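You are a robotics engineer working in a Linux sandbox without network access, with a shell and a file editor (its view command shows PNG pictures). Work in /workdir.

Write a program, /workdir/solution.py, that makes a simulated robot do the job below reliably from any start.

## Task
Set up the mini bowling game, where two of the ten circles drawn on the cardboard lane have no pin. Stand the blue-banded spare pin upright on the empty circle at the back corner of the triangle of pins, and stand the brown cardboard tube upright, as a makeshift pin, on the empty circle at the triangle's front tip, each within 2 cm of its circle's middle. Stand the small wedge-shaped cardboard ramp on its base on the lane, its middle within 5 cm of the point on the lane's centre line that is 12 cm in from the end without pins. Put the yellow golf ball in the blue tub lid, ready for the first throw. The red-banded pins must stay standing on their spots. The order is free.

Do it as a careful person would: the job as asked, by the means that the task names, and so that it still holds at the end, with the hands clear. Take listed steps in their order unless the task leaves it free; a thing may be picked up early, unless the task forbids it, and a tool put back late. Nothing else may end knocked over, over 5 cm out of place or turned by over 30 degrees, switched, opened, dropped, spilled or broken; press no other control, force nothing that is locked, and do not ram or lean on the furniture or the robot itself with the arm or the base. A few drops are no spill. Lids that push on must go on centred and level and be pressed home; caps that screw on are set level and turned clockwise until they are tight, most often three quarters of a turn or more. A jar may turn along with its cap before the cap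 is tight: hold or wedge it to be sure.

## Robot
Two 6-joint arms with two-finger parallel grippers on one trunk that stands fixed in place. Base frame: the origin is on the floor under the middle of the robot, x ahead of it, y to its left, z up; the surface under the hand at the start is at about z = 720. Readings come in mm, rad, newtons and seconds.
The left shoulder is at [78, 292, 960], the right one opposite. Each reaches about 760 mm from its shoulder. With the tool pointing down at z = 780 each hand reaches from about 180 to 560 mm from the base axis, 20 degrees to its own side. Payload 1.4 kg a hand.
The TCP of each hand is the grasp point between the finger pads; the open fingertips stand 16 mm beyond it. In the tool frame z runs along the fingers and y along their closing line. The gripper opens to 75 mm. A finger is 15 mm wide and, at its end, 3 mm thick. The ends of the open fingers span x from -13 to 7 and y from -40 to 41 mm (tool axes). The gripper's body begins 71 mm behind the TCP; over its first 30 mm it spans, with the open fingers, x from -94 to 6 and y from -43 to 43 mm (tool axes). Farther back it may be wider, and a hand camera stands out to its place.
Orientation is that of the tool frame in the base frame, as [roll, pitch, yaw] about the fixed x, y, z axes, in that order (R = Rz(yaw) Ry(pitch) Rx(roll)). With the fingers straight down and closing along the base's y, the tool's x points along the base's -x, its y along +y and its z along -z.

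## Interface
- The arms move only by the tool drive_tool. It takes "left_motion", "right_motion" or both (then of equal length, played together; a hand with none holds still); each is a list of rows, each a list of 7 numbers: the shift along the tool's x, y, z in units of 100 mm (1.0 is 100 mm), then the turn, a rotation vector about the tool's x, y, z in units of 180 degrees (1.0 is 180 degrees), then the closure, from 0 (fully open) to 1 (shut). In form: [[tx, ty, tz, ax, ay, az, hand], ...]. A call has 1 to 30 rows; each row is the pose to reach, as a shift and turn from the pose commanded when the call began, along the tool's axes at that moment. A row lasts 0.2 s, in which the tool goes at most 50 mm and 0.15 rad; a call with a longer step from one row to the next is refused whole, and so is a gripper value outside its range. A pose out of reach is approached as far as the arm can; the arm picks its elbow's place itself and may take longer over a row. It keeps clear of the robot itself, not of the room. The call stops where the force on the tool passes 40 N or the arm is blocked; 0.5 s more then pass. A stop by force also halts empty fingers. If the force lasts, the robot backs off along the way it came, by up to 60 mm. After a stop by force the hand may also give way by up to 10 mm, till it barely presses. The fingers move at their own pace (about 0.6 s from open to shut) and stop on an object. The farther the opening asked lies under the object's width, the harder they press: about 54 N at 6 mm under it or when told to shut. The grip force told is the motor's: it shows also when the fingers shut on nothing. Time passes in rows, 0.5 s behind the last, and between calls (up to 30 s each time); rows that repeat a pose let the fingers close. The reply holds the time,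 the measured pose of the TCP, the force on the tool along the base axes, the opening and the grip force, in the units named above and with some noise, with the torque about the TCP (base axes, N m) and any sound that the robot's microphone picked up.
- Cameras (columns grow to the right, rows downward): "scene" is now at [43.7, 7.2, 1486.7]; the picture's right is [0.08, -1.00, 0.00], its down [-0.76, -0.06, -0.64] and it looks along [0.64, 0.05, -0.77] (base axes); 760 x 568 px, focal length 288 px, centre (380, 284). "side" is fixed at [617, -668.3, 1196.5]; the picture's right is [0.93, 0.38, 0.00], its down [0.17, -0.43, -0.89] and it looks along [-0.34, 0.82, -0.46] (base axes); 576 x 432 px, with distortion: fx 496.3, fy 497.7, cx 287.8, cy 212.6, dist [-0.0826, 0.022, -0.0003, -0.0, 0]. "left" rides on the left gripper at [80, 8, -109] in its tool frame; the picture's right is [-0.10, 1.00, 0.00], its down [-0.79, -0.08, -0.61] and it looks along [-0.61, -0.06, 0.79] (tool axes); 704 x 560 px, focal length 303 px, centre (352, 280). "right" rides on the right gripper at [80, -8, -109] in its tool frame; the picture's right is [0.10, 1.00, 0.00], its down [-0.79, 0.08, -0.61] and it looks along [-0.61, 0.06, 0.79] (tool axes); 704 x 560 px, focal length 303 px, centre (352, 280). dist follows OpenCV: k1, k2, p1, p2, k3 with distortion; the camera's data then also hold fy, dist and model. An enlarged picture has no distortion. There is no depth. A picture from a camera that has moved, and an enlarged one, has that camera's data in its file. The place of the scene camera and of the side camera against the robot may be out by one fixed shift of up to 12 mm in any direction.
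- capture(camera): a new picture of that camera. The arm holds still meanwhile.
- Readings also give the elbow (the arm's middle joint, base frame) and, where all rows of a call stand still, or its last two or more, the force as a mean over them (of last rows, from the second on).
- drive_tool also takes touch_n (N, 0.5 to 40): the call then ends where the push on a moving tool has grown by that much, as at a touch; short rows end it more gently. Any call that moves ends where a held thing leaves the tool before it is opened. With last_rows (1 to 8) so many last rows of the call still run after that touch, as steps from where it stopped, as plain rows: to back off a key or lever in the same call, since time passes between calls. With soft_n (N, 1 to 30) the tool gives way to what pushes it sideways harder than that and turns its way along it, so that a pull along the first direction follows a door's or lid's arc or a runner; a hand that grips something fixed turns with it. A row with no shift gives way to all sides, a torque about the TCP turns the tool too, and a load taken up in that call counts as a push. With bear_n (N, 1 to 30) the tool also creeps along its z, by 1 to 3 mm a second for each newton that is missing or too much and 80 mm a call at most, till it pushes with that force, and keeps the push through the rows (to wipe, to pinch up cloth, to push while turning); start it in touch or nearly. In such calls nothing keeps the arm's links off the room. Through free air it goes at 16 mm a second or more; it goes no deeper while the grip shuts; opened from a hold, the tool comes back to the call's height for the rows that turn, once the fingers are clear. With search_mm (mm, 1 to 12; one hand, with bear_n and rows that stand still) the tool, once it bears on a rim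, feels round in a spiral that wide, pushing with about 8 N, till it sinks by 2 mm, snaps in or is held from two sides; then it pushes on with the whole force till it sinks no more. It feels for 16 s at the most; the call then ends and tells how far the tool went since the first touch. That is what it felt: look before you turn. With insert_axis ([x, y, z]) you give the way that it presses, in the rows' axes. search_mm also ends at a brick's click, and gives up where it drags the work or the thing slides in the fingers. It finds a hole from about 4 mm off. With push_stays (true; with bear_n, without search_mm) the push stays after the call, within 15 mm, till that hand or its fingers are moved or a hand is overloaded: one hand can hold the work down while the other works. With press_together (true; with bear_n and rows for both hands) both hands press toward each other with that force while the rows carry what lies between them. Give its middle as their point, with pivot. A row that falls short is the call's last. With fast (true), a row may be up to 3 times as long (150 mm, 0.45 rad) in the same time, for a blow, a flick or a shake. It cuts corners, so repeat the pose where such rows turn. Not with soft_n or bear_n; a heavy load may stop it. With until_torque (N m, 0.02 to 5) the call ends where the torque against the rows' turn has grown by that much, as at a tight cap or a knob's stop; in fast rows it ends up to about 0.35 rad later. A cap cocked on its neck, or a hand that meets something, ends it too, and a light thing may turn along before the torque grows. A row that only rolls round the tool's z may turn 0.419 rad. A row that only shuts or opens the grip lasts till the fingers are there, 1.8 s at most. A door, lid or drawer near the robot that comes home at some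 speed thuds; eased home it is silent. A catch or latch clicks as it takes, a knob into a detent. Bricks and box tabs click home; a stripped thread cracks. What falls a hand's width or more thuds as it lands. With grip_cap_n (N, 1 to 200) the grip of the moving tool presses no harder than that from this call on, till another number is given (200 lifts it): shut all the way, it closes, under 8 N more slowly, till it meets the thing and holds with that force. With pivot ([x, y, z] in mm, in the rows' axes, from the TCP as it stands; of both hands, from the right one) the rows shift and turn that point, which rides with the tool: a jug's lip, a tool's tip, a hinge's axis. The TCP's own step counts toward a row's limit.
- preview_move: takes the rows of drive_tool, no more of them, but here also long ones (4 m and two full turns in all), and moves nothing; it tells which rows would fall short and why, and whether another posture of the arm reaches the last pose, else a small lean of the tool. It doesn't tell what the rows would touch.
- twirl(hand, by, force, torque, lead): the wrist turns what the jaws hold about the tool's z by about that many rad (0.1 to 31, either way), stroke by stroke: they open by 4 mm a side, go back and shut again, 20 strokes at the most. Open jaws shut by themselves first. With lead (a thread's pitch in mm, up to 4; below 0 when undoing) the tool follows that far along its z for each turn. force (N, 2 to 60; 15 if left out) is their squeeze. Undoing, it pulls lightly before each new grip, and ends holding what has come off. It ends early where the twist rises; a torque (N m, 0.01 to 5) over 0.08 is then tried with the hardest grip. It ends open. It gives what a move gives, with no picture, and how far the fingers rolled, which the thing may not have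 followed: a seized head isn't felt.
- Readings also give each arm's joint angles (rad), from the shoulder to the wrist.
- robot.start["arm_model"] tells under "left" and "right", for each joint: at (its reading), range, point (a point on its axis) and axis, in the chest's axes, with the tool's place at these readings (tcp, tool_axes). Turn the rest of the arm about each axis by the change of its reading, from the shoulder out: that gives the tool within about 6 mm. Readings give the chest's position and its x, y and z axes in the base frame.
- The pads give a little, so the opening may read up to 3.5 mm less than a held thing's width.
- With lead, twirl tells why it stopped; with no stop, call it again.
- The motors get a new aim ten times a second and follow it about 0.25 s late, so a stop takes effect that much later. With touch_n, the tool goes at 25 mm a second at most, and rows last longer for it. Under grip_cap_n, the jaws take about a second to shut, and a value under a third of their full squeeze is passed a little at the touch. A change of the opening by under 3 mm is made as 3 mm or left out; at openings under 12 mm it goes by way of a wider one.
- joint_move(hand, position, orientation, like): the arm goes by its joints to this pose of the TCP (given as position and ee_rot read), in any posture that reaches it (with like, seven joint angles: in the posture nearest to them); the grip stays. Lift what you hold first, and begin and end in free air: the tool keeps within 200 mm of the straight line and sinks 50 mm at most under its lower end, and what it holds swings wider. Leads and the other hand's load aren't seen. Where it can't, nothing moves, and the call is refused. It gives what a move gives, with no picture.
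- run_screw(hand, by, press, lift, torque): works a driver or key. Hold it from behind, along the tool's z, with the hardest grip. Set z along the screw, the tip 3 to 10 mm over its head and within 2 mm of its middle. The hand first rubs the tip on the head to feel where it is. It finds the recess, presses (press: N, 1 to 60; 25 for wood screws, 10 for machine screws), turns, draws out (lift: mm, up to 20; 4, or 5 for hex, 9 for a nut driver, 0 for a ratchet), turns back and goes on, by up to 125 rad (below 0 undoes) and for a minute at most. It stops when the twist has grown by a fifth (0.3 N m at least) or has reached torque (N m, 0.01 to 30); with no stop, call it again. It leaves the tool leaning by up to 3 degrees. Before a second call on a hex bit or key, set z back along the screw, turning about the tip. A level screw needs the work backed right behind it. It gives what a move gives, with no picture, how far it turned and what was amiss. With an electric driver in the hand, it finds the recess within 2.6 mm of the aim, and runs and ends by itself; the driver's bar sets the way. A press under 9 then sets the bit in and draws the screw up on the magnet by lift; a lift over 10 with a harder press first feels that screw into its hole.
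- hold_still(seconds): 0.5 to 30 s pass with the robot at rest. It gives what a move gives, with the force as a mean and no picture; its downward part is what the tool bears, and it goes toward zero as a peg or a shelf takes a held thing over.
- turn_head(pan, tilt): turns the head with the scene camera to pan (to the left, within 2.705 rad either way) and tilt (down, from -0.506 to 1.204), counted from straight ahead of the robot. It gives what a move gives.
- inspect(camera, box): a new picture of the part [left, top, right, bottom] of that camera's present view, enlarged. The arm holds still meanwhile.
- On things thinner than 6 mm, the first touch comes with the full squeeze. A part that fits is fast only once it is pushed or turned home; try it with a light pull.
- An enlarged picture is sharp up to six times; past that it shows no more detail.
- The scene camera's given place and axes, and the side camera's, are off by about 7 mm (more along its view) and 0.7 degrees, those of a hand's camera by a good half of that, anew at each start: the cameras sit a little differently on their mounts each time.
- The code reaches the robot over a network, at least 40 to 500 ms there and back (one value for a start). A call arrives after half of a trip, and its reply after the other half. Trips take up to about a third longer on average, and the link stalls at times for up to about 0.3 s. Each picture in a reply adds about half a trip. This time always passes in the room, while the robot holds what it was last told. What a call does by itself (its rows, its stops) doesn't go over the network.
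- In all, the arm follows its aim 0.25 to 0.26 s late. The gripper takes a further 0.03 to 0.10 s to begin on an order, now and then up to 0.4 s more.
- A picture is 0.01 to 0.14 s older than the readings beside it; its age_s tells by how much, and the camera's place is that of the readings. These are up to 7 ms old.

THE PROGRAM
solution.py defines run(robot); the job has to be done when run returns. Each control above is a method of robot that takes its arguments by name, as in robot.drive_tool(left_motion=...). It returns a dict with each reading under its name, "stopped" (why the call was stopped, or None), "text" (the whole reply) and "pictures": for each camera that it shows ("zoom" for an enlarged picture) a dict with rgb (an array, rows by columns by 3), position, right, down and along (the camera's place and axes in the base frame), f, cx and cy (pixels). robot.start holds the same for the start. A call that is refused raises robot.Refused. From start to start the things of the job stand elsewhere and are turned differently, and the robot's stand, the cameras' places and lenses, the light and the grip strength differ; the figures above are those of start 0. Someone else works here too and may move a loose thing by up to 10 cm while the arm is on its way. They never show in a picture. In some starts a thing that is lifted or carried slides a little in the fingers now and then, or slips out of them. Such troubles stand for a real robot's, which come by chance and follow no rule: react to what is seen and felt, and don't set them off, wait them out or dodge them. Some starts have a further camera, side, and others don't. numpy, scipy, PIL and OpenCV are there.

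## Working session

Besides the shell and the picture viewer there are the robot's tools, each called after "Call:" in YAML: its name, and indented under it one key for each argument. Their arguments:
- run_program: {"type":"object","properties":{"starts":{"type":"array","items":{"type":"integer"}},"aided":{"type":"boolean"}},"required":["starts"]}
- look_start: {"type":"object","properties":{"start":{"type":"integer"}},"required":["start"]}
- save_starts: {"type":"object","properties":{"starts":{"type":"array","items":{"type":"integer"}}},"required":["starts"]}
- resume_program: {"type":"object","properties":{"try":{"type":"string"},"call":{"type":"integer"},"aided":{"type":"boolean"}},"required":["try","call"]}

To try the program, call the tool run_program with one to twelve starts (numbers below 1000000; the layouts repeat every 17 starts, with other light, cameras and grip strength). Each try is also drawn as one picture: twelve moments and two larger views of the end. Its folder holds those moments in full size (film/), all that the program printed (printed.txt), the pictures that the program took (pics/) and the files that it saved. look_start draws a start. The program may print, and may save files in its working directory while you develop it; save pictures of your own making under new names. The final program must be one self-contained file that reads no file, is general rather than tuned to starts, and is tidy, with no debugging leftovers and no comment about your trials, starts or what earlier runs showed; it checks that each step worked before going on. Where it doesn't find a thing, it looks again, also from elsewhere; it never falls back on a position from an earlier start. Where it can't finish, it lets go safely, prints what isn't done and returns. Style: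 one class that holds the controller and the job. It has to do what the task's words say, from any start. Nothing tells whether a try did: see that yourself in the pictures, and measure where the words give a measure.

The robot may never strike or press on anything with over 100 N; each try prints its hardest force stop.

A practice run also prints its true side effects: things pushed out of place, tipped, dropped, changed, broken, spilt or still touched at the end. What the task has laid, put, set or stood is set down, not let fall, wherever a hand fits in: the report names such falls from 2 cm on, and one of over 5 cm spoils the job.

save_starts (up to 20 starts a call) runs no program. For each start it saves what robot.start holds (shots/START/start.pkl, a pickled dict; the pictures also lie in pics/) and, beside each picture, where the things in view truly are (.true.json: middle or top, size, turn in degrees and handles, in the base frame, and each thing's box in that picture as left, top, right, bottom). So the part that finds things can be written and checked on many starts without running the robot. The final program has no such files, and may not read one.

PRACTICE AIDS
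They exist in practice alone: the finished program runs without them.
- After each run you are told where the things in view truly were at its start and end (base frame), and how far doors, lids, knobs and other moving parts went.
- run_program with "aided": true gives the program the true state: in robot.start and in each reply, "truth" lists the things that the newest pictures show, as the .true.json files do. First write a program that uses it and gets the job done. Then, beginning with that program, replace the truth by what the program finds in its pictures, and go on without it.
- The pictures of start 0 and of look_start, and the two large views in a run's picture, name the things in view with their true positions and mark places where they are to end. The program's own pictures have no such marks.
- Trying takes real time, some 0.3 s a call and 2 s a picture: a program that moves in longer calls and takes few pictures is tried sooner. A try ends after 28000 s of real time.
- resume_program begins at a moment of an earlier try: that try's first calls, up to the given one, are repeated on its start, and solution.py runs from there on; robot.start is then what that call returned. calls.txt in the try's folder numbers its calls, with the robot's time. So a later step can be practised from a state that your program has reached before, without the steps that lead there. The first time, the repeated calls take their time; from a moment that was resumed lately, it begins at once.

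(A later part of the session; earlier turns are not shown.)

```bash
cd /workdir && cat src/e_job.py
```

```text
# ---------------------------------------------------------------- the job

STEPS = {
    "ramp": "standing the ramp on the head of the lane",
    "tube": "standing the tube on the front circle",
    "pin": "standing the spare pin on the corner circle",
    "ball": "putting the yellow ball in the lid",
}
LOOSE = ("ramp", "tube", "lid", "ball", "pin", "white ball")
FOUND = 0.6
ATTEMPTS = 5


class BowlingSetup:
    """Maps the table, moves one thing, and maps it again, until all is in place.

    A step that goes wrong raises RuntimeError; the hand then lets go safely and withdraws.
    """

    def __init__(self, robot):
        self.robot = robot
        self.arms = [make_arm(name, robot.start) for name in ("left", "right")]
        self.lane = self.corner = None
        self.red_pins, self.fallen_pins = [], 0
        self.things = {}
        self.alarms = set()

    def run(self):
        attempts = dict.fromkeys(STEPS, 0)
        undone = list(STEPS)
        try:
            while True:
                self.survey()
                undone = [kind for kind in STEPS if not self.in_place(kind)]
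                left = [kind for kind in undone if attempts[kind] < ATTEMPTS]
                if not left:
                    break
                kind = min(left, key=lambda k: attempts[k] // 3)
                attempts[kind] += 1
                self.attempt(kind)
        except (RuntimeError, self.robot.Refused) as trouble:
            print(f"Giving up: {trouble}")
        for kind in undone:
            print(f"Not done: {STEPS[kind]}.")
        if self.fallen_pins:
            print(f"Not done: {self.fallen_pins} red-banded pin(s) are not seen on their spots.")
        elif not undone:
            print("The bowling game is set up.")

    def attempt(self, kind):
        try:
            plan = self.choose_plan(kind)
            self.pick(plan, self.things[kind])
            self.place(plan.arm, [self.goals(kind), self.free_places()])
        except (RuntimeError, self.robot.Refused) as trouble:
            print(f"While {STEPS[kind]}: {trouble}")
            for arm in self.arms:
                self.let_go(arm)

    # ---- what is wanted

    def goals(self, kind):
        """The tube and the pin stand a little off centre, away from the red pins."""
        if kind == "tube":
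            return [goal(self.lane, SPOTS[FRONT_SPOT] - 8 * X, approach=-20 * X)]
        if kind == "pin":
            outward = np.sign(SPOTS[self.corner, 1]) * Y
            return [goal(self.lane, SPOTS[self.corner] + 4 * X + 2 * outward, approach=10 * X)]
        if kind == "ramp":
            return [goal(self.lane, RAMP_SPOT + side * Y, penalty=abs(side) / 4)
                    for side in (0, -14, 14, -28, 28)]
        return [goal(self.things["lid"], (x, y, LID_FLOOR), penalty=np.hypot(x, y) / 4)
                for x, y in ((0, 0), (15, 0), (-15, 0), (0, 15), (0, -15))]

    def free_places(self):
        """Places on the table between the lane and the robot."""
        toward_robot = -np.sign(self.lane.pose[0, 1])
        return [goal(self.lane, (along, toward_robot * out, 0), penalty=out / 100)
                for along, out in product((-160, -80, 0, 80, 160), (180, 260))]

    def in_place(self, kind):
        thing = self.things.get(kind)
        support = self.things.get("lid") if kind == "ball" else self.lane
        if thing is None or support is None:
            return False
        spot, reach = {"ramp": (RAMP_SPOT, 42), "tube": (SPOTS[FRONT_SPOT], 17),
                       "pin": (SPOTS[self.corner], 17), "ball": (LID_FLOOR * Z, 36)}[kind]
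        miss = placed(inv(support.pose), thing.pose[:3, 3]) - spot
        return norm(miss[:2]) < reach and abs(miss[2]) < 8 and lean(thing.pose) < 8

    # ---- mapping the table

    def others(self, thing=None):
        return [t for t in (self.lane, *self.red_pins, *self.things.values()) if t is not thing]

    def survey(self):
        """Brings the map up to date, with the hands out of the head camera's way."""
        for arm in self.arms:
            self.park(arm)
        missing = list(LOOSE)
        for pan, margin in ((0.05, 0), (0.35, 120), (-0.3, 120)):
            view = self.head_view(pan, margin)
            if self.find_lane(view):
                missing = self.find_all(view, missing)
                if set(missing) <= {"white ball"}:
                    return
        if self.lane is None:
            raise RuntimeError("the lane is not seen")
        for arm in self.arms:
            for lookout in self.lookouts(arm):
                if set(missing) <= {"white ball"}:
                    break
                self.travel(arm, lookout)
                view = self.look(arm)
                missing = missing if view is None else self.find_all(view, missing)
            self.park(arm)

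    def head_view(self, pan, margin):
        """The table as one sharp picture, pieced together from enlarged ones."""
        self.read(self.robot.turn_head(pan=pan, tilt=1.05))
        picture = self.robot.capture(camera="scene")["pictures"]["scene"]
        whole = make_view(picture, camera_pose(picture))
        area = (160, 790 + margin), (-330 - margin, 450 + margin)
        pixels = project(whole, np.vstack([rectangle(*area, TABLE + z) for z in (0, 100)]))[0]
        size = np.array(whole.free.shape[::-1])
        low, high = np.maximum(pixels.min(0), 0), np.minimum(pixels.max(0), size)
        tile = size * whole.focal / 1200
        corners = [np.linspace(a, b - t, int(np.ceil(max(b - a - t, 0) / (0.9 * t))) + 1)
                   for a, b, t in zip(low, high, tile)]
        boxes = [[int(v) for v in (*corner, *(corner + tile))] for corner in product(*corners)]
        picture = stitched([self.robot.inspect(camera="scene", box=box)["pictures"]["zoom"]
                            for box in boxes])
        view = make_view(picture, camera_pose(picture))
        mask_blocks(view, np.eye(4), [[rectangle(*BEAM[:2], z) for z in BEAM[2]]])
        return view

    def find_lane(self, view):
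        """Sets the head camera right by the lane, which the first time fixes the map."""
        lane = self.lane or search(view, "lane", resting_poses("lane")[0], table_places(12))[1]
        if lane is None:
            return False
        lane.pose[2, 3] = TABLE
        pins = {i: body("red pin", lane.pose @ pose(SPOTS[i])) for i in range(1, len(SPOTS))}
        marks = [lane] + [pin for i, pin in pins.items() if i not in CORNER_SPOTS]
        centre = lane.pose[:3, 3]
        movers = [([view], centre, spread(8, 0.7))]
        if self.lane is None:
            movers = [([view], centre, spread((1, 1, 14), (1, 1, 0.1))),
                      ([lane, *pins.values()], centre, spread((12, 12, 0), (0, 0, 2)))]
        if lock(view, marks, movers, self.things.values())[0] < FOUND:
            return False
        if self.lane is None:
            self.corner = min(CORNER_SPOTS, key=lambda i: agreement(view, [pins[i]], marks)[0][0])
            self.lane, self.red_pins = lane, [pin for i, pin in pins.items() if i != self.corner]
        self.fallen_pins = int((agreement(view, self.red_pins, [lane])[0] < 0.5).sum())
        return True

    def find_all(self, view, kinds):
        """Looks for things, first where they were; returns the kinds that are not found."""
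        lost = [kind for kind in kinds if not self.follow_up(view, kind)]
        for kind in lost:
            self.things.pop(kind, None)
        return [kind for kind in lost if not self.find_anew(view, kind)]

    def follow_up(self, view, kind):
        if kind not in self.things:
            return False
        thing = body(kind, self.things[kind].pose)
        doubt = spread((8, 8, 2), (0, 0, 0) if "ball" in kind or kind == "lid" else (1, 1, 4))
        if lock(view, [thing], [([thing], centre_of(thing), doubt)],
                self.others(self.things[kind]))[0] < FOUND + 0.05:
            return False
        self.things[kind].pose = thing.pose
        return True

    def find_anew(self, view, kind):
        places = table_places(6)
        inside = np.abs(placed(inv(self.lane.pose), places)[:, :2])
        regions = (places[(inside > (255, 115)).any(1)],
                   places[(inside < (240, 95)).all(1)] + LANE_FLOOR * Z)
        best = FOUND, None
        for poses, region in product(resting_poses(kind), regions):
            if best[0] < 0.8:
                best = max(best, search(view, kind, poses, region, self.others()), key=lambda r: r[0])
        if best[1] is not None:
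            self.things[kind] = best[1]
        return best[1] is not None

    # ---- seeing from the hand

    def lookouts(self, arm):
        """Poses from which the hand camera overlooks the table."""
        frames = np.array([
            hand_pose((x, arm.side * y, TABLE + z), arm.side * heading, tilt)
            for x, y, z, heading, tilt in ((380, 120, 230, -25, 5), (290, 230, 170, 0, -10),
                                           (480, 180, 200, -10, 10), (290, 30, 170, -20, -10))])
        return frames[solve_anywhere(arm, frames)[1]]

    def hand_view(self, arm):
        picture = self.robot.capture(camera=arm.name)["pictures"][arm.name]
        view = make_view(picture, arm.mount)
        if not arm.calibrated:
            fingers = Record(shape=finger_outline(arm.width), pose=np.eye(4))
            movers = [([view], arm.mount[:3, 3], spread(5, 0.5))]
            if lock(view, [fingers], movers, enough=0.92)[0] > 0.8:
                arm.mount, arm.calibrated = view.pose, True
            view.pose = arm.mount
        mask_blocks(view, np.eye(4), gripper_blocks(arm.width))
        view.pose = tool_pose(arm) @ arm.mount
        return view

    def look(self, arm, target=None):
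        """Learns from a picture where the hand, its load and the target truly are.

        Returns the view, or None if the picture does not match the map.
        """
        view, tool, riders = self.hand_view(arm), tool_pose(arm), []
        if arm.held:
            self.measure_grip(arm, view)
            riders = [arm.held]
        movers = [([view, *riders], tool[:3, 3], tool_doubt(arm))]
        if target:
            before = target.pose
            yaw = 1.5 if target.kind == "ramp" or lean(before) > 45 else 0
            movers.append(([target], centre_of(target), spread((3, 3, 0.5), (0, 0, yaw))))
        share, covariance = lock(view, self.others(arm.held), movers, riders, enough=0.75)
        if share < FOUND or not arm.calibrated:
            if target:
                target.pose = before
            return None
        learn(arm, view.pose @ inv(arm.mount), covariance)
        return view

    def measure_grip(self, arm, view):
        """Finds how the load sits in the fingers now; it may have slid or swung."""
        held, tool = arm.held, tool_pose(arm)
        for slide, tip in ((3, 4), (10, 15)):
            held.pose = tool @ held.grip
            doubt = spread((slide, 1, slide), np.array([0.7, tip, 0.7]) * (held.kind != "ball"),
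                           tool[:3, :3])
            if lock(view, [held], [([held], tool[:3, 3], doubt)], self.others(held), 0.75)[0] > FOUND:
                held.grip = inv(tool) @ held.pose
                return
        held.pose = tool @ held.grip

    def watch(self, arm, target):
        """Looks, and makes sure that the target and the things around are where the map has them."""
        view = self.look(arm, target)
        if view is None:
            raise RuntimeError("the hand camera's picture does not match the map")
        for kind, thing in self.things.items():
            if thing is not arm.held:
                (share,), (length,) = agreement(view, [thing], self.others(thing))
                if thing is target and length > 60 and share < 0.5:
                    raise RuntimeError(f"the {kind} is no longer where it was")
                if length > 200 and share < 0.3 and kind not in self.alarms and not arm.held:
                    self.alarms.add(kind)
                    raise RuntimeError(f"the {kind} seems to have moved")

    # ---- moving things

    def choose_plan(self, kind):
        """A way to the thing's goal or, failing that, to where it can be gripped anew."""
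        if kind not in self.things or (kind == "ball" and "lid" not in self.things):
            raise RuntimeError("a thing that is needed is not seen")
        room = make_room(self.lane, self.others(self.things[kind]))
        for goals in (self.goals(kind), self.free_places()):
            for plan in plans(self.arms, room, self.things[kind], goals):
                stations = [plan.grasp, *plan.route.corners, release_pose(plan.release, plan.grip)]
                if self.robot_allows(plan.arm, plan.shaft[-1], stations):
                    return plan
        raise RuntimeError("no clear way to move it is found")

    def robot_allows(self, arm, joints, stations):
        """Whether the robot's own check finds these poses within reach and clear of itself."""
        rows = drive_rows(arm, np.vstack([joints, solve(arm, stations, joints)[0]]))
        reply = self.robot.preview_move(**{arm.name + "_motion": rows})
        return not reply.get(arm.name + " hand would fall short")

    def calibrate(self, arm):
        """Has a hand look over the table once before it first goes near anything."""
        for lookout in self.lookouts(arm):
            if not arm.located:
                self.travel(arm, lookout)
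                arm.located = self.look(arm) is not None
        if not arm.located:
            raise RuntimeError("the hand camera does not recognise the table")

    def pick(self, plan, thing):
        arm, hold = plan.arm, HOLDS[thing.kind]
        thing.pose = plan.frame
        grip = inv(plan.grasp) @ thing.pose
        self.calibrate(arm)
        self.set_opening(arm, opening_for(thing.kind))
        hover = above(plan.grasp, 75)
        self.travel(arm, hover)
        self.watch(arm, thing)
        for height in (55, 20, 0):
            if height < hover[2, 3] - plan.grasp[2, 3] - 10:
                self.move(arm, shifted(thing.pose @ inv(grip), height * Z), 10, settle=2)
                self.watch(arm, thing)
        if distance(tool_pose(arm), thing.pose @ inv(grip)) > 3.5:
            self.move(arm, thing.pose @ inv(grip), 5, settle=1)
        self.set_opening(arm, 0, grip_cap_n=hold.force)
        if abs(arm.width - hold.width + 2) > 7:
            raise RuntimeError(f"the fingers closed to {arm.width:.0f} mm")
        thing.grip = inv(tool_pose(arm)) @ thing.pose
        thing.grip[1, 3] -= placed(thing.grip, hold.point)[1]
        arm.held = thing
        self.move(arm, shifted(tool_pose(arm), 15 * Z), 6)
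        self.look(arm)

    def place(self, arm, goal_lists):
        """Carries the load to a goal from the first list that offers one, and sets it down."""
        thing = arm.held
        release, route = self.choose_route(arm, goal_lists)
        support = release.goal.support
        for corner in route.corners:
            self.move(arm, corner, 14)
        clearing = lowest(tool_pose(arm)[None] @ thing.grip, thing.shape.skin[:, :3])[0] - TABLE
        approach = support.pose[:3, :3] @ release.goal.approach
        stages = [approach + Z * height for height in (65, 35, 12) if height < clearing - 5]
        for offset in (*stages, 6 * Z, -1.5 * Z):
            self.watch(arm, None if support is self.lane else support)
            self.move(arm, shifted(release_pose(release, thing.grip), offset), 7, settle=2)
        for _ in range(3):
            self.watch(arm, None)
            miss = placed(support.pose, release.goal.place) - thing.pose[:3, 3]
            if miss[2] > -2:
                break
            self.move(arm, shifted(tool_pose(arm), miss - 1.5 * Z), 4)
        self.release(arm)

    def choose_route(self, arm, goal_lists):
        thing = arm.held
        room = make_room(self.lane, self.others(thing))
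        for goals in goal_lists:
            options = releases(arm, room, thing.kind, thing.grip, goals, (0, -5, 5), 12)
            for release in sorted(options, key=lambda option: swing(
                    tool_pose(arm), release_pose(option, thing.grip)) - option.merit):
                route = carry_route(arm, room, thing.kind, thing.grip, arm.joints, release)
                if route and self.robot_allows(arm, arm.joints,
                                               [*route.corners, release_pose(release, thing.grip)]):
                    return release, route
        raise RuntimeError("no clear way to carry it is found")

    def release(self, arm):
        width = arm.width
        if arm.held:
            width = HOLDS[arm.held.kind].width
            arm.held.pose, arm.held = tool_pose(arm) @ arm.held.grip, None
        self.set_opening(arm, min(width + RELEASE, 75))

    def let_go(self, arm):
        """Sets a load down on the table, or else straight below, and opens the fingers."""
        if arm.held:
            try:
                self.place(arm, [self.free_places()])
            except (RuntimeError, self.robot.Refused) as trouble:
                print(f"While setting it aside: {trouble}")
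        if arm.held:
            tool = tool_pose(arm)
            drop = lowest(tool[None] @ arm.held.grip, arm.held.shape.skin[:, :3])[0] - TABLE
            try:
                self.move(arm, shifted(tool, -drop * Z), 5, touch_n=8)
            except (RuntimeError, self.robot.Refused) as trouble:
                print(f"While lowering it: {trouble}")
        if arm.closure == 1:
            self.release(arm)

    # ---- moving the arms

    def park(self, arm):
        home = hand_pose((190, arm.side * 350, TABLE + 270), 10 - 30 * arm.side, 0)
        if distance(tool_pose(arm), home) > 50:
            self.travel(arm, home)
        if arm.closure > 0:
            self.set_opening(arm, 75)

    def travel(self, arm, target):
        """Takes the empty hand up over everything, and then to the target."""
        self.rise(arm)
        joints, reached = solve_anywhere(arm, [target])
        if not reached[0]:
            raise RuntimeError("a pose is out of reach")
        path = np.linspace(arm.joints, joints[0], int(np.abs(joints[0] - arm.joints).max() / 0.06) + 2)
        frames = tool_pose(arm, path)
        sag = np.maximum(ABOVE_ALL + 40 * np.sin(np.linspace(0, np.pi, len(path)))
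                         - lowest(frames, hand_points(75)), 0)
        sag[-1] = 0
        self.follow(arm, solve(arm, [shifted(f, s * Z) for f, s in zip(frames, sag)], path)[0][1:])

    def rise(self, arm):
        """Draws the hand straight up, and toward the shoulder where its reach calls for that."""
        start = tool_pose(arm)
        top = above(start, 75)
        if distance(start, top) > 10:
            free = shifted(start, Z * min(40, distance(start, top)))
            inward = unit((arm.points[0] - start[:3, 3]) * (1, 1, 0))
            for back in (0, 25, 50, 100):
                frames = np.vstack([straight(start, free, 8),
                                    straight(free, shifted(top, back * inward), 15)])
                path = joint_path(arm, arm.joints, frames)
                if path is not None:
                    return self.follow(arm, path)

    def move(self, arm, target, step, settle=0, **options):
        """Goes straight to a true tool pose, by `step` mm a row, and corrects what is left."""
        path = joint_path(arm, arm.joints, straight(tool_pose(arm), target, step))
        if path is None:
            raise RuntimeError("a pose is out of reach")
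        self.follow(arm, path, **options)
        for _ in range(settle):
            miss = twist_between(tool_pose(arm), target)
            if norm(miss[:3]) > 2.5 or norm(miss[3:]) > np.radians(0.9):
                self.follow(arm, path[-1:])

    def follow(self, arm, path, **options):
        start = tool_pose(arm)
        rows, way = commands(arm, path)
        for first in range(0, len(rows), 30):
            self.drive(arm, rows[first:first + 30], **options)
        arm.travel += distance(start, tool_pose(arm))
        if distance(tool_pose(arm), tool_pose(arm, path[-1])) > 25:
            arm.command = arm.joints
            raise RuntimeError("the arm fell short")
        arm.sag = np.where(way != 0, arm.command - arm.joints - way * PLAY, arm.sag)

    def set_opening(self, arm, opening, **options):
        arm.closure = float(1 - opening / 75)
        self.drive(arm, np.tile(arm.command, (3 if opening else 8, 1)), **options)

    def drive(self, arm, joint_commands, **options):
        rows = drive_rows(arm, joint_commands)
        reply = self.robot.drive_tool(**{arm.name + "_motion": rows}, **options)
        self.read(reply)
        arm.command = arm.joints if reply["stopped"] else joint_commands[-1]
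        if arm.held and arm.width < HOLDS[arm.held.kind].width - 10:
            arm.held = None
            raise RuntimeError("it slipped out of the fingers")
        if reply["stopped"]:
            raise RuntimeError(f"the arm was stopped ({reply['stopped']})")

    def read(self, reply):
        for arm in self.arms:
            arm.joints = np.array(reply[arm.name + "_joint angles"])[JOINTS]
            arm.width = reply[arm.name + "_width"]


def run(robot):
    BowlingSetup(robot).run()
```

```bash
cd /workdir && cat src/c_arm.py src/d_plan.py
```

```text
# ---------------------------------------------------------------- arms
# The true tool pose is taken as base twist, joint offsets and tool twist around the read joints.
# A Kalman filter learns these 18 errors from the hand camera's pictures.

JOINTS = [0, 1, 3, 4, 5, 6]
ELBOW = 2
PLAY = np.radians([0.15, 0.55, 0.6, 0.45, 0.18, 0.25])
BASE_PIVOT = np.array([450, 100, TABLE])


def make_arm(name, start):
    model = start["arm_model"][name]
    chest = pose(start["chest position"], nearest_rotation(np.transpose(start["chest axes"])))
    points = placed(chest, np.array(model["point"])[JOINTS])
    axes = unit(np.array(model["axis"])[JOINTS] @ chest[:3, :3].T)
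    screws = np.zeros((6, 4, 4))
    screws[:, :3, :3] = np.cross(np.eye(3), axes[:, None])
    screws[:, :3, 3] = np.cross(points, axes)
    limits = np.array(model["range"])[JOINTS] + (0.04, -0.04)
    limits[ELBOW, 0] = 0.35
    joints = np.array(start[name + "_joint angles"])[JOINTS]
    arm = Record(
        name=name, side=1 if name == "left" else -1, points=points, axes=axes, screws=screws,
        limits=limits, rest=np.array(model["at"])[JOINTS],
        tool=chest @ pose(model["tcp"], nearest_rotation(np.transpose(model["tool_axes"]))),
        joints=joints, command=joints, sag=np.zeros(6), width=start[name + "_width"], closure=0.0,
        errors=np.zeros(18), travel=0.0, calibrated=False, located=False, held=None,
        doubt=block_diag(spread(12, 0.8), np.radians(1.0) ** 2 * np.eye(6), spread(4, 2.5)))
    arm.mount = inv(forward(arm, joints)[0]) @ camera_pose(start["pictures"][name])
    return arm


def forward(arm, joints):
    """The tool pose and the Jacobian for joint angles, or for a stack of them."""
    frame, points, axes = np.eye(4), [], []
    for i, screw in enumerate(arm.screws):
        angle = (joints - arm.rest)[..., i, None, None]
        frame = frame @ (np.eye(4) + np.sin(angle) * screw + (1 - np.cos(angle)) * screw @ screw)
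        points.append(frame[..., :3, :] @ np.r_[arm.points[i], 1])
        axes.append(frame[..., :3, :3] @ arm.axes[i])
    frame, points, axes = frame @ arm.tool, np.stack(points, -2), np.stack(axes, -2)
    levers = frame[..., None, :3, 3] - points
    return frame, np.concatenate([np.cross(axes, levers), axes], -1).swapaxes(-1, -2)


def error_parts(arm):
    base, offsets, tip = arm.errors.reshape(3, 6)
    return motion(base, BASE_PIVOT), offsets, motion(tip, np.zeros(3))


def tool_pose(arm, joints=None):
    """Where the tool truly is on the map, as far as is known."""
    base, offsets, tip = error_parts(arm)
    return base @ forward(arm, (arm.joints if joints is None else joints) + offsets)[0] @ tip


def sensitivity(arm):
    """How the tool's twist depends on the arm's errors."""
    tool = tool_pose(arm)
    base = np.eye(6)
    base[:3, 3:] = np.cross(np.eye(3), tool[:3, 3] - BASE_PIVOT).T
    return np.c_[base, forward(arm, arm.joints)[1], block_diag(tool[:3, :3], tool[:3, :3])]


def tool_doubt(arm):
    """The covariance of the tool's twist, which has grown with the way travelled."""
    arm.doubt[12:, 12:] += spread(0.7, 0.2) + spread(3, 0.8) * min(arm.travel / 300, 1.5)
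    arm.travel = 0.0
    return sensitivity(arm) @ arm.doubt @ sensitivity(arm).T


def learn(arm, seen, covariance):
    """Takes in the tool pose that a picture gave, starting from tool_doubt()."""
    slope = sensitivity(arm)
    prior = slope @ arm.doubt @ slope.T
    gain = arm.doubt @ slope.T @ inv(prior)
    for _ in range(3):
        arm.errors = arm.errors + gain @ twist_between(tool_pose(arm), seen)
    arm.doubt = arm.doubt - gain @ (prior - covariance) @ gain.T


def solve(arm, targets, seeds):
    """Joint angles for a stack of true tool poses, and which of these are reached."""
    base, offsets, tip = error_parts(arm)
    targets = inv(base) @ np.asarray(targets) @ inv(tip)
    joints = np.broadcast_to(seeds, (len(targets), 6))
    for _ in range(40):
        frames, jacobians = forward(arm, joints + offsets)
        gap = targets[:, :3] - frames[:, :3]
        miss = norm(gap[..., 3], axis=1) + 100 * norm(gap[..., :3], axis=(1, 2))
        if miss.max() < 0.05:
            break
        swing = np.cross(frames[:, :3, :3], targets[:, :3, :3], axis=1).sum(2) / 2
        jacobians[:, 3:] *= 200
        turned = jacobians.swapaxes(1, 2)
        step = np.linalg.solve(turned @ jacobians + 50 * np.eye(6),
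                               turned @ np.c_[gap[..., 3], 200 * swing][..., None])[..., 0]
        step /= np.maximum(np.abs(step).max(1, keepdims=True) / 0.35, 1)
        joints = np.clip(joints + step, *arm.limits.T)
    return joints, miss < 0.5


def solve_anywhere(arm, targets):
    """As solve(), in the usual elbow-up posture."""
    seeds = np.tile([0, 0.3, 1.6, 1.0, np.pi / 2, 0], (len(targets), 1))
    toward = np.asarray(targets)[:, :2, 3] - arm.points[0, :2]
    rest = arm.tool[:2, 3] - arm.points[0, :2]
    seeds[:, 0] = arm.rest[0] + arm.axes[0, 2] * np.radians(bearing(toward.T) - bearing(rest))
    return solve(arm, targets, seeds)


def strain(arm, joints):
    """A penalty for postures near the joints' limits or with the arm stretched."""
    room = np.minimum(joints - arm.limits[:, 0], arm.limits[:, 1] - joints).min(-1)
    return 40 * np.maximum(0.15 - room, 0) + 10 * np.maximum(0.95 - joints[..., ELBOW], 0)


def swing(start, end):
    return norm(twist_between(start, end)[3:])


def distance(start, end):
    """How far apart two tool poses are: mm, or the like for a turn."""
    return max(norm(end[:3, 3] - start[:3, 3]), 300 * swing(start, end))


def straight(start, end, step):
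    """Poses from one pose (left out) to another."""
    count = max(1, int(np.ceil(distance(start, end) / step)))
    twist = twist_between(start, end)
    return np.array([twisted(start, twist * (i + 1) / count) for i in range(count)])


def joint_path(arm, joints, poses):
    """Joint angles that lead on smoothly from `joints` through the poses, or None."""
    path = [joints]
    for part in np.array_split(poses, len(poses) // 4 + 1):
        solved, reached = solve(arm, part, path[-1])
        if not reached.all():
            return None
        path += list(solved)
    return np.array(path[1:]) if np.abs(np.diff(path, axis=0)).max() < 0.5 else None


def commands(arm, path):
    """Joint commands for a path, each leading its joint by the friction's play.

    Also returns the direction in which each joint last moves.
    """
    place, lead, way = arm.joints, arm.command - arm.joints, np.zeros(6)
    rows = [arm.command]
    for joints in path:
        moving = np.abs(joints - place) > 0.0015
        way = np.where(moving, np.sign(joints - place), way)
        place = np.where(moving, joints, place)
        lead = np.where(moving, arm.sag + way * PLAY, lead)
        count = int(distance(*forward(arm, np.array([rows[-1], place + lead]))[0]) / 38) + 1
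        rows += list(np.linspace(rows[-1], place + lead, count + 1)[1:])
    return np.array(rows[1:] + rows[-1:]), way


def drive_rows(arm, joint_commands):
    """The rows of drive_tool for joint commands."""
    frames = inv(forward(arm, arm.command)[0]) @ forward(arm, joint_commands)[0]
    return [[*(frame[:3, 3] / 100).tolist(), *(rotation_vector(frame[:3, :3]) / np.pi).tolist(),
             arm.closure] for frame in frames]


# ---------------------------------------------------------------- planning

# Where each thing is gripped (in its own frame), how wide it is there, and how hard (N).
HOLDS = {
    "ramp": Record(point=(-72, 0, 66), width=57, force=12),
    "tube": Record(point=(0, 0, 88), width=42.6, force=7),
    "pin": Record(point=(0, 0, 78), width=18.6, force=18),
    "ball": Record(point=(0, 0, BALL_RADIUS), width=42.6, force=18),
}
TILTS = (-35, -22, 0, 15, 25, 32, 38, 44)
ABOVE_ALL = TABLE + 140
ROOM_BEHIND_LANE = 110
LEAST_GAP = 5
RELEASE = 13


def make_room(lane, things):
    points = np.vstack([skin_of(thing) for thing in things])
    return Record(tree=cKDTree(points[points[:, 2] > TABLE + 8], balanced_tree=False), lane=lane.pose)


def clearance(room, frames, points):
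    """For each pose, the least gap (up to 24) between the points that it carries and the room."""
    moved = placed_each(frames, points)
    low, high = np.transpose(BEAM)
    gaps = 245 + ROOM_BEHIND_LANE - (moved - room.lane[:3, 3]) @ room.lane[:3, 0]
    near = moved[..., 0] < high[0] + 40
    gaps[near] = np.minimum(gaps[near], 0.6 * norm(moved[near] - np.clip(moved[near], low, high), axis=1))
    near = moved[..., 2] < ABOVE_ALL - 10
    gaps[near] = np.minimum(gaps[near], room.tree.query(moved[near], distance_upper_bound=24)[0])
    return np.minimum(gaps.min(1), 24)


def lowest(frames, points):
    return placed_each(frames, points)[..., 2].min(1)


def hand_clearance(room, frames, opening):
    points = hand_points(round(opening))
    return np.minimum(clearance(room, frames, points), 3 * (lowest(frames, points) - TABLE - 2))


def load_points(kind, grip):
    """Points on a held thing, in the tool frame."""
    shape = SHAPES[kind]
    return placed(grip, shape.edges[:, :3] if kind == "ramp" else shape.skin[:, :3])


def opening_for(kind):
    return min(HOLDS[kind].width + 22, 75)


def above(frame, opening):
    """The pose straight over this one in which the whole hand is higher than the things."""
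    return shifted(frame, Z * max(ABOVE_ALL - lowest(frame[None], hand_points(round(opening)))[0], 0))


def grasps(thing):
    """Yields (pose of the thing, tool poses that would hold it alike)."""
    lying = lean(thing.pose) > 45
    frames = [thing.pose]
    if lying and thing.kind == "tube":
        frames.append(thing.pose @ pose(Z * thing.shape.profile[-1, 1], turn(Y, 180)))
    pad = pose((1, 0, -8) if lying else (3, 0, -3))
    for frame, tilt in product(frames, TILTS):
        if lying or thing.kind == "ramp":
            heading = bearing(frame[:, 2 if lying else 0])
            groups = [[heading], [heading + 180]]
        else:
            groups = [range(0, 360, 10)]
        point = placed(frame, HOLDS[thing.kind].point)
        for headings in groups:
            yield frame, np.array([hand_pose(point, heading, tilt) @ pad for heading in headings])


def rated(arm, room, frames, opening, load=None):
    """A merit for each tool pose (minus infinity if unusable), and its joint angles."""
    joints, reached = solve_anywhere(arm, frames)
    gaps = np.zeros(len(frames))
    if reached.any():
        gaps[reached] = hand_clearance(room, frames[reached], opening)
        if load is not None:
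            gaps[reached] = np.minimum(gaps[reached], clearance(room, frames[reached], load) + 4)
    merit = (np.minimum(gaps, 14) + 0.25 * gaps - strain(arm, joints)
             - 1.5 * np.abs(joints[:, 4] - np.pi / 2) - 0.7 * np.abs(joints[:, 5])
             - 4 * (1 + frames[:, 2, 2]))
    return np.where(gaps > LEAST_GAP, merit, -np.inf), joints


def goal(support, place, approach=(0, 0, 0), penalty=0.0):
    """A place on a support, in its frame; the thing comes down `approach` beside it."""
    return Record(support=support, place=np.array(place), approach=np.array(approach),
                  penalty=penalty)


def release_pose(release, grip):
    """The tool pose that stands a thing, held with this grip, on its goal."""
    support = release.goal.support.pose
    return pose(placed(support, release.goal.place), release.axes) @ inv(grip)


def releases(arm, room, kind, grip, goals, leans=(0,), count=4):
    """The best few ways to stand a thing, held with this grip, on one of the goals."""
    options = []
    for target, yaw, slant in product(goals, range(0, 360, 10), leans):
        axes = turn(Z, bearing(target.support.pose[:, 0]) + yaw) @ turn(grip[1, :3], slant)
        askew = min(yaw % 180, -yaw % 180) if kind == "ramp" else 0
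        options.append(Record(goal=target, axes=axes,
                              merit=-target.penalty - abs(slant) - 0.1 * askew))
    frames = np.array([release_pose(option, grip) for option in options])
    merits = rated(arm, room, frames, HOLDS[kind].width + RELEASE, load_points(kind, grip))[0]
    for option, merit in zip(options, merits):
        option.merit += merit
    return sorted((o for o in options if o.merit > -np.inf), key=lambda o: -o.merit)[:count]


def carry_route(arm, room, kind, grip, joints, release):
    """A low and clear way from a posture to over the goal: its two corners and merit, or None."""
    start, end = tool_pose(arm, joints), release_pose(release, grip)
    beside = shifted(end, release.goal.support.pose[:3, :3] @ release.goal.approach)
    load = load_points(kind, grip)

    def gaps(frames):
        return np.minimum(hand_clearance(room, frames, HOLDS[kind].width),
                          clearance(room, frames, load))

    best = None
    for height in range(20, 150, 8):
        if best and best.merit > 18 - 0.2 * height:
            break
        corners = [shifted(frame, Z * max(TABLE + height - lowest(frame[None], load)[0], 0))
                   for frame in (start, beside)]
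        across = straight(*corners, 10)
        gap = min(gaps(across).min(), lowest(across, load).min() - TABLE, 18)
        if gap > LEAST_GAP + 3 and (best is None or gap - 0.2 * height > best.merit):
            frames = np.vstack([straight(start, corners[0], 15), across, straight(corners[1], end, 15)])
            if gaps(frames).min() > 3 and joint_path(arm, joints, frames) is not None:
                best = Record(corners=corners, merit=gap - 0.2 * height)
    return best


def plans(arms, room, thing, goals):
    """Yields ways to move a thing to one of the goals, the best first."""
    opening, options = opening_for(thing.kind), []
    own = make_room(Record(pose=room.lane), [thing])
    housing = hand_points(75)[hand_points(75)[:, 2] < -55]
    for arm, (frame, tools) in product(arms, grasps(thing)):
        merits, joints = rated(arm, room, tools, opening)
        merits[clearance(own, tools, housing) < LEAST_GAP] = -np.inf
        best = [i for i in np.argsort(-merits)[:4] if merits[i] > -np.inf]
        if best:
            grip = inv(tools[best[0]]) @ frame
            for i, release in product(best, releases(arm, room, thing.kind, grip, goals)):
                merit = merits[i] + release.merit - swing(tools[i], release_pose(release, grip))
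                options.append(Record(arm=arm, frame=frame, grasp=tools[i], joints=joints[i],
                                      grip=grip, release=release, merit=merit))
    options.sort(key=lambda option: -option.merit)
    for first in range(0, min(len(options), 64), 8):
        batch = [plan for plan in options[first:first + 8] if has_route(room, thing.kind, plan)]
        yield from sorted(batch, key=lambda plan: -plan.merit - plan.route.merit)


def has_route(room, kind, plan):
    """Adds to a plan the hand's way down to the grasp and the way to the goal, if they are clear."""
    shaft = straight(plan.grasp, above(plan.grasp, 75), 12)
    plan.shaft = joint_path(plan.arm, plan.joints, shaft)
    if plan.shaft is None or hand_clearance(room, shaft, opening_for(kind)).min() < LEAST_GAP:
        return False
    plan.route = carry_route(plan.arm, room, kind, plan.grip, plan.joints, plan.release)
    return plan.route is not None
```

```bash
cd /workdir && cat dev/tail.py dev/common.py dev/rep.py dev/t3.py dev/t6.py dev/grid.py; ls runs; ls runs/007_start2 | head -80
```

```text
# ======== development only
import pickle as _pk, time as _time
np.set_printoptions(precision=1, suppress=True, linewidth=200)
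_T = open('trace.txt', 'w'); _LOG = []; _N = [0]
def _p(*a): print(*a, file=_T, flush=True)
def _wrap(name, after):
    old = getattr(BowlingSetup, name)
    def new(self, *a, **k):
        t = _time.time()
        try: r = old(self, *a, **k)
        except Exception as e:
            _p('!!', name, repr(e)); raise
        after(self, r, _time.time() - t, *a, **k); return r
    setattr(BowlingSetup, name, new)
def _over(view, things, name):
    im = np.ascontiguousarray(view.rgb[..., ::-1]).astype(np.uint8)
    tr = trace(view, things, visible_edges(view, things))
    for p in tr.pixels: cv2.circle(im, (int(p[0]), int(p[1])), 0, (0, 255, 0), 1)
    _N[0] += 1; cv2.imwrite('o%03d_%s.jpg' % (_N[0], name), im)
_mv = make_view
def make_view(picture, frame):
    global _V
    _V = _mv(picture, frame); _V.rgb = picture['rgb']; _V.picture = picture; return _V
_look = BowlingSetup.look
def look(self, arm, target=None):
    t = _time.time(); before = tool_pose(arm); g = arm.held and arm.held.grip; tp = target and target.pose
    state = dict(arm={k: v for k, v in vars(arm).items() if k != 'held'}, held=arm.held and arm.held.kind, grip=g, target=target and target.kind,
                 things=[(x.kind, x.pose) for x in self.others()])
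    r = _look(self, arm, target); things = self.others(); _over(_V, things, arm.name)
    state['picture'] = {k: v for k, v in _V.picture.items() if k != 'rgb'}; state['n'] = _N[0]; _LOG.append(('look', state))
    sh, ln = agreement(_V, things); tw = twist_between(before, tool_pose(arm))
    k = np.array([x is not arm.held for x in things])
    s = 'look %d %s %s share %.2f at %s corr %s %s' % (_N[0], arm.name, 'ok' if r else 'FAIL', sh[k] @ ln[k] / max(ln[k].sum(), 1), tool_pose(arm)[:3, 3], tw[:3], np.degrees(tw[3:]))
    s += ' ' + ' '.join('%s:%.2f/%d' % (x.kind, a, b) for x, a, b in zip(things, sh, ln) if b > 30 and x.kind != 'red pin')
    if arm.held:
        d = twist_between(g, arm.held.grip); s += ' | held %s lean %.1f dgrip %s %s' % (arm.held.pose[:3, 3], lean(arm.held.pose), placed(arm.held.grip, HOLDS[arm.held.kind].point) - placed(g, HOLDS[arm.held.kind].point), np.degrees(d[3:]))
    if target: s += ' | dtarget %s' % twist_between(tp, target.pose)[:3]
    _p(s, '%.1fs' % (_time.time() - t)); return r
BowlingSetup.look = look
def _a(self, r, t, view, kinds):
    _pk.dump((dict(view.picture, rgb=view.rgb.astype(np.uint8)), view.pose, view.free, [(x.kind, x.pose) for x in self.others()]), open('v%03d.pkl' % (_N[0] + 1), 'wb')) if r else 0
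    _over(view, self.others(), 'survey'); sh, ln = agreement(view, self.others())
    _p('find_all %d missing %s red %.2f fallen %d' % (_N[0], r, sh[1:9].min(), self.fallen_pins), ' '.join('%s %s y%.0f l%.0f %.2f;' % (x.kind, x.pose[:3, 3], bearing(x.pose[:, 0]), lean(x.pose), a) for x, a in zip(self.others(), sh) if x.kind != 'red pin'), '%.0fs' % t)
_wrap('find_all', _a)
_wrap('find_lane', lambda self, r, t, view: r or _p('LANE NOT FOUND'))
def _ht(f): return 'h%.0f t%.0f' % (bearing(np.cross(f[:3, 1], Z)), np.degrees(np.arctan2(f[:3, 2] @ np.cross(f[:3, 1], Z), -f[2, 2])))
_wrap('choose_plan', lambda self, r, t, kind: _p('PLAN', kind, r.arm.name, r.grasp[:3, 3], _ht(r.grasp), '->', r.release.goal.place, _ht(release_pose(r.release, r.grip)), 'merit %.1f' % r.merit, 'z', r.route.corners[1][2, 3].round(), '%.0fs' % t))
_wrap('choose_route', lambda self, r, t, arm, g: _p('ROUTE', r[0].goal.place, _ht(r[1].corners[1]), 'merit %.1f' % r[0].merit, r[1].corners[1][:3, 3], '%.0fs' % t))
_wrap('set_opening', lambda self, r, t, arm, o, **k: _p('opening', arm.name, o, '->', arm.width))
_follow = BowlingSetup.follow
def follow(self, arm, path, **k):
    q0, c0, sag = arm.joints, arm.command, arm.sag
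    try: _follow(self, arm, path, **k)
    finally:
        tw = twist_between(tool_pose(arm, path[-1]), tool_pose(arm))
        _LOG.append(('follow', dict(arm=arm.name, q0=q0, c0=c0, sag=sag, path=path, q=arm.joints, c=arm.command)))
        _p('  follow', arm.name, len(path), tool_pose(arm)[:3, 3], 'miss', tw[:3], np.degrees(tw[3:]), 'F', np.array(_R[arm.name + '_force']), 'w', arm.width, 't', _R['clock'])
BowlingSetup.follow = follow
def _rd(self, r, t, reply):
    global _R; _R = reply
    if reply.get('stopped'): _p('STOPPED', reply['stopped'])
    for k in reply:
        if 'sound' in k or 'hear' in k: _p('SOUND', reply[k])
_wrap('read', _rd)
_wrap('robot_allows', lambda self, r, t, *a: r or _p('preview refused'))
def run(robot):
    t = _time.time()
    try: BowlingSetup(robot).run()
    finally:
        _pk.dump(_LOG, open('log.pkl', 'wb')); _p('real time', _time.time() - t)
import pickle,time,glob,numpy as np,sys
exec(''.join(open(f).read() for f in sorted(glob.glob('/workdir/src/*.py'))))
np.set_printoptions(precision=2,suppress=True,linewidth=200)
def surveys():
    for d in sorted(glob.glob('/workdir/runs/00[45]_start*')):
        st,log=pickle.load(open(d+'/log.pkl','rb'))
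        yield int(d.split('start')[1]),st,log
def true_things(log):
    out={}
    for l in log:
        tr=l[3].get('truth')
        if isinstance(tr,dict): tr=tr.get('things',[t for v in tr.values() if isinstance(v,list) for t in v])
        for t in tr or []:
            k={'blue-banded spare pin':'pin','cardboard tube':'tube','small trial ramp':'ramp','tub lid':'lid','golf ball':'ball','front pin spot':'front'}.get(t['name'])
            if k=='ball' and t['centre'][1]<-150: k='white'
            if k: out[k]=(np.array(t.get('centre',t.get('top'))),t['yaw'])
    out['lane']=(out['front'][0]-[0,60,0],90)
    return out
def draw(view,rgb,things,others=(),scale=1):
    im=cv2.resize(np.ascontiguousarray(rgb[...,::-1]),None,fx=scale,fy=scale,interpolation=cv2.INTER_CUBIC)
    if things:
        tr=trace(view,things,visible_edges(view,things,others))
        for p in tr.pixels*scale: cv2.circle(im,(int(p[0]),int(p[1])),0,(0,255,0),1)
    return im

def ht(f): return 'h%.0f t%.0f' % (bearing(np.cross(f[:3, 1], Z)), np.degrees(np.arctan2(f[:3, 2] @ np.cross(f[:3, 1], Z), -f[2, 2])))
def fake_job(st,T):
    job=BowlingSetup(Record(start=st))
    job.lane=body('lane',pose([*T['lane'][0][:2],720],turn(Z,90))); job.corner=9
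    job.red_pins=[body('red pin',job.lane.pose@pose(SPOTS[i])) for i in range(1,9)]
    for k in ('ramp','tube','pin','ball','lid'):
        job.things[k]=body(k,pose([*T[k][0][:2],720],turn(Z,T[k][1] if k=='ramp' else 0)))
    job.robot_allows=lambda *a:True
    return job
import sys,re,glob
for d in sorted(glob.glob('/workdir/runs/%s_start*'%sys.argv[1]),key=lambda d:int(d.split('start')[1])):
    L=open(d+'/trace.txt').read().split('\n')
    looks=[l for l in L if l.startswith('look')]
    sh=[float(re.search(r'share (\S+)',l)[1]) for l in looks]
    print('==',d.split('/')[-1],'looks',len(looks),'min share %.2f'%min(sh or [0]),L[-2][:16])
    for l in L:
        if l.startswith('PLAN') and '-p' in sys.argv: print('   ',l[:130])
        if l.startswith(('!! attempt','!! pick','!! place','!! choose','!! survey','STOP','SOUND','LANE','preview')) or 'FAIL' in l or (l.startswith('find_all') and ('missing []' not in l or 'fallen 0' not in l)): print('   ',l[:150 if 'FAIL' in l else 90])
from common import *
import grid
ims=[]
sel=[int(a) for a in sys.argv[1:]]
for s,st,log in surveys():
    if sel and s not in sel: continue
    T=true_things(log); t=time.time()
    P=stitched([log[i][3]['pictures']['zoom'] for i in (5,6,7,8)]); V=make_view(P,camera_pose(P)); gap_maps(V)
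    out='%d (%.1fs)'%(s,time.time()-t)
    found=[]
    for kind in ('lane','ramp','tube','pin','ball','lid','white ball'):
        stp=12 if kind=='lane' else 6
        places=np.array(list(product(np.arange(170,800,stp),np.arange(-400,450,stp),[TABLE])),float)
        if found:
            loc=placed(inv(found[0].pose),places); places=places[(np.abs(loc[:,:2])>(255,115)).any(1)]
        t=time.time(); q,b=search(V,kind,resting_poses(kind)[0],places,found)
        if b is None: out+=' | %s NONE'%kind; continue
        if kind=='lane':
            b.pose[2,3]=TABLE
            reds=[body('red pin',b.pose@pose(SPOTS[i])) for i in range(1,9)]
            c=b.pose[:3,3]
            tw,_=fit(V,[b,*reds],[([V],c,spread((1,1,14),(1,1,.1))),([b,*reds],c,spread((12,12,0),(0,0,2)))])
            off=b.pose[:3,3]-T['lane'][0]; off[2]=0
            F=pose(b.pose[:3,3],b.pose[:3,:3])@inv(pose([*T['lane'][0][:2],720],turn(Z,90)))
            sh=agreement(V,[b,*reds])[0]
            found+=[b,*reds]; out+=' lane %.2f>%.2f pins %.2f %.0fs'%(q,sh[0],sh[1:].min(),time.time()-t)
            continue
        found.append(b)
        e=placed(inv(F),b.pose[:3,3])-[*T[kind.split()[0]][0][:2],720]
        out+=' | %s %.2f (%.0f %.0f %.0f) %.0fs'%(kind[:4],q,*e,time.time()-t)
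    print(out,flush=True)
    if len(ims)<1: ims.append(draw(V,P['rgb'].astype(np.uint8),found))
grid.grid(ims,1,'t.png')
from common import *
sel=[int(a) for a in sys.argv[1:]]
for s,st,log in surveys():
    if sel and s not in sel: continue
    job=fake_job(st,true_things(log)); print('layout',s,job.lane.pose[:2,3])
    for kind in STEPS:
        t=time.time()
        try: r=job.choose_plan(kind)
        except RuntimeError as e: print('  ',kind,e); continue
        end=release_pose(r.release,r.grip); room=make_room(job.lane,job.others(job.things[kind]))
        print('  ',kind,r.arm.name,ht(r.grasp),'gap %.0f'%hand_clearance(room,r.grasp[None],opening_for(kind))[0],'->',r.release.goal.place,ht(end),'gap %.0f'%hand_clearance(room,end[None],HOLDS[kind].width+RELEASE)[0],'elbow %.2f'%solve_anywhere(r.arm,[end])[0][0,2],'merit %.1f lift %.0f %.0fs'%(r.merit,r.route.corners[1][2,3]-end[2,3],time.time()-t),flush=True)
        job.things[kind].pose=end@r.grip
import sys,cv2,numpy as np
def grid(ims,cols,out,w=None,names=None):
    if w: ims=[cv2.resize(i,(w,int(i.shape[0]*w/i.shape[1])),interpolation=cv2.INTER_AREA) for i in ims]
    H=max(i.shape[0] for i in ims);W=max(i.shape[1] for i in ims)
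    rows=-(-len(ims)//cols); G=np.zeros((rows*H,cols*W,3),np.uint8)
    for k,i in enumerate(ims):
        r,c=divmod(k,cols); G[r*H:r*H+i.shape[0],c*W:c*W+i.shape[1]]=i
        if names: cv2.putText(G,str(names[k]),(c*W+4,r*H+16),0,0.5,(0,255,255),1)
    cv2.imwrite(out,G)
if __name__=='__main__':
    cols=int(sys.argv[1]); w=int(sys.argv[2]); f=sys.argv[3:]
    grid([cv2.imread(x) for x in f],cols,'/workdir/dev/t.png',w or None,[x.split('/')[-1] for x in f])
002_start0
003_start0
004_start1
004_start2
005_start11
005_start13
005_start15
005_start3
005_start4
005_start5
005_start6
005_start7
005_start8
005_start9
006_start0
007_start13
007_start15
007_start2
007_start5
calls.txt
film
film.png
log.pkl
o001_survey.jpg
o002_left.jpg
o003_left.jpg
o004_left.jpg
o005_left.jpg
o006_left.jpg
o007_left.jpg
o008_left.jpg
o009_left.jpg
o010_left.jpg
o011_left.jpg
o012_left.jpg
o013_left.jpg
o014_survey.jpg
o015_left.jpg
o016_left.jpg
o017_left.jpg
o018_left.jpg
o019_left.jpg
o020_survey.jpg
o021_survey.jpg
o022_survey.jpg
o023_left.jpg
o024_left.jpg
o025_left.jpg
o026_left.jpg
o027_left.jpg
o028_left.jpg
o029_left.jpg
o030_left.jpg
o031_left.jpg
o032_left.jpg
o033_left.jpg
o034_survey.jpg
o035_left.jpg
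o036_left.jpg
o037_left.jpg
o038_left.jpg
o039_left.jpg
o040_left.jpg
o041_left.jpg
o042_left.jpg
o043_left.jpg
o044_survey.jpg
o045_survey.jpg
o046_survey.jpg
o047_left.jpg
o048_survey.jpg
o049_left.jpg
o050_survey.jpg
o051_left.jpg
o052_survey.jpg
o053_left.jpg
o054_survey.jpg
o055_right.jpg
o056_survey.jpg
o057_right.jpg
o058_survey.jpg
o059_right.jpg
o060_survey.jpg
o061_right.jpg
o062_survey.jpg
o063_survey.jpg
o064_survey.jpg
o065_survey.jpg
o066_survey.jpg
o067_survey.jpg
o068_survey.jpg
o069_survey.jpg
pics
printed.txt
solution.py
trace.txt
v044.pkl
v045.pkl
v046.pkl
```

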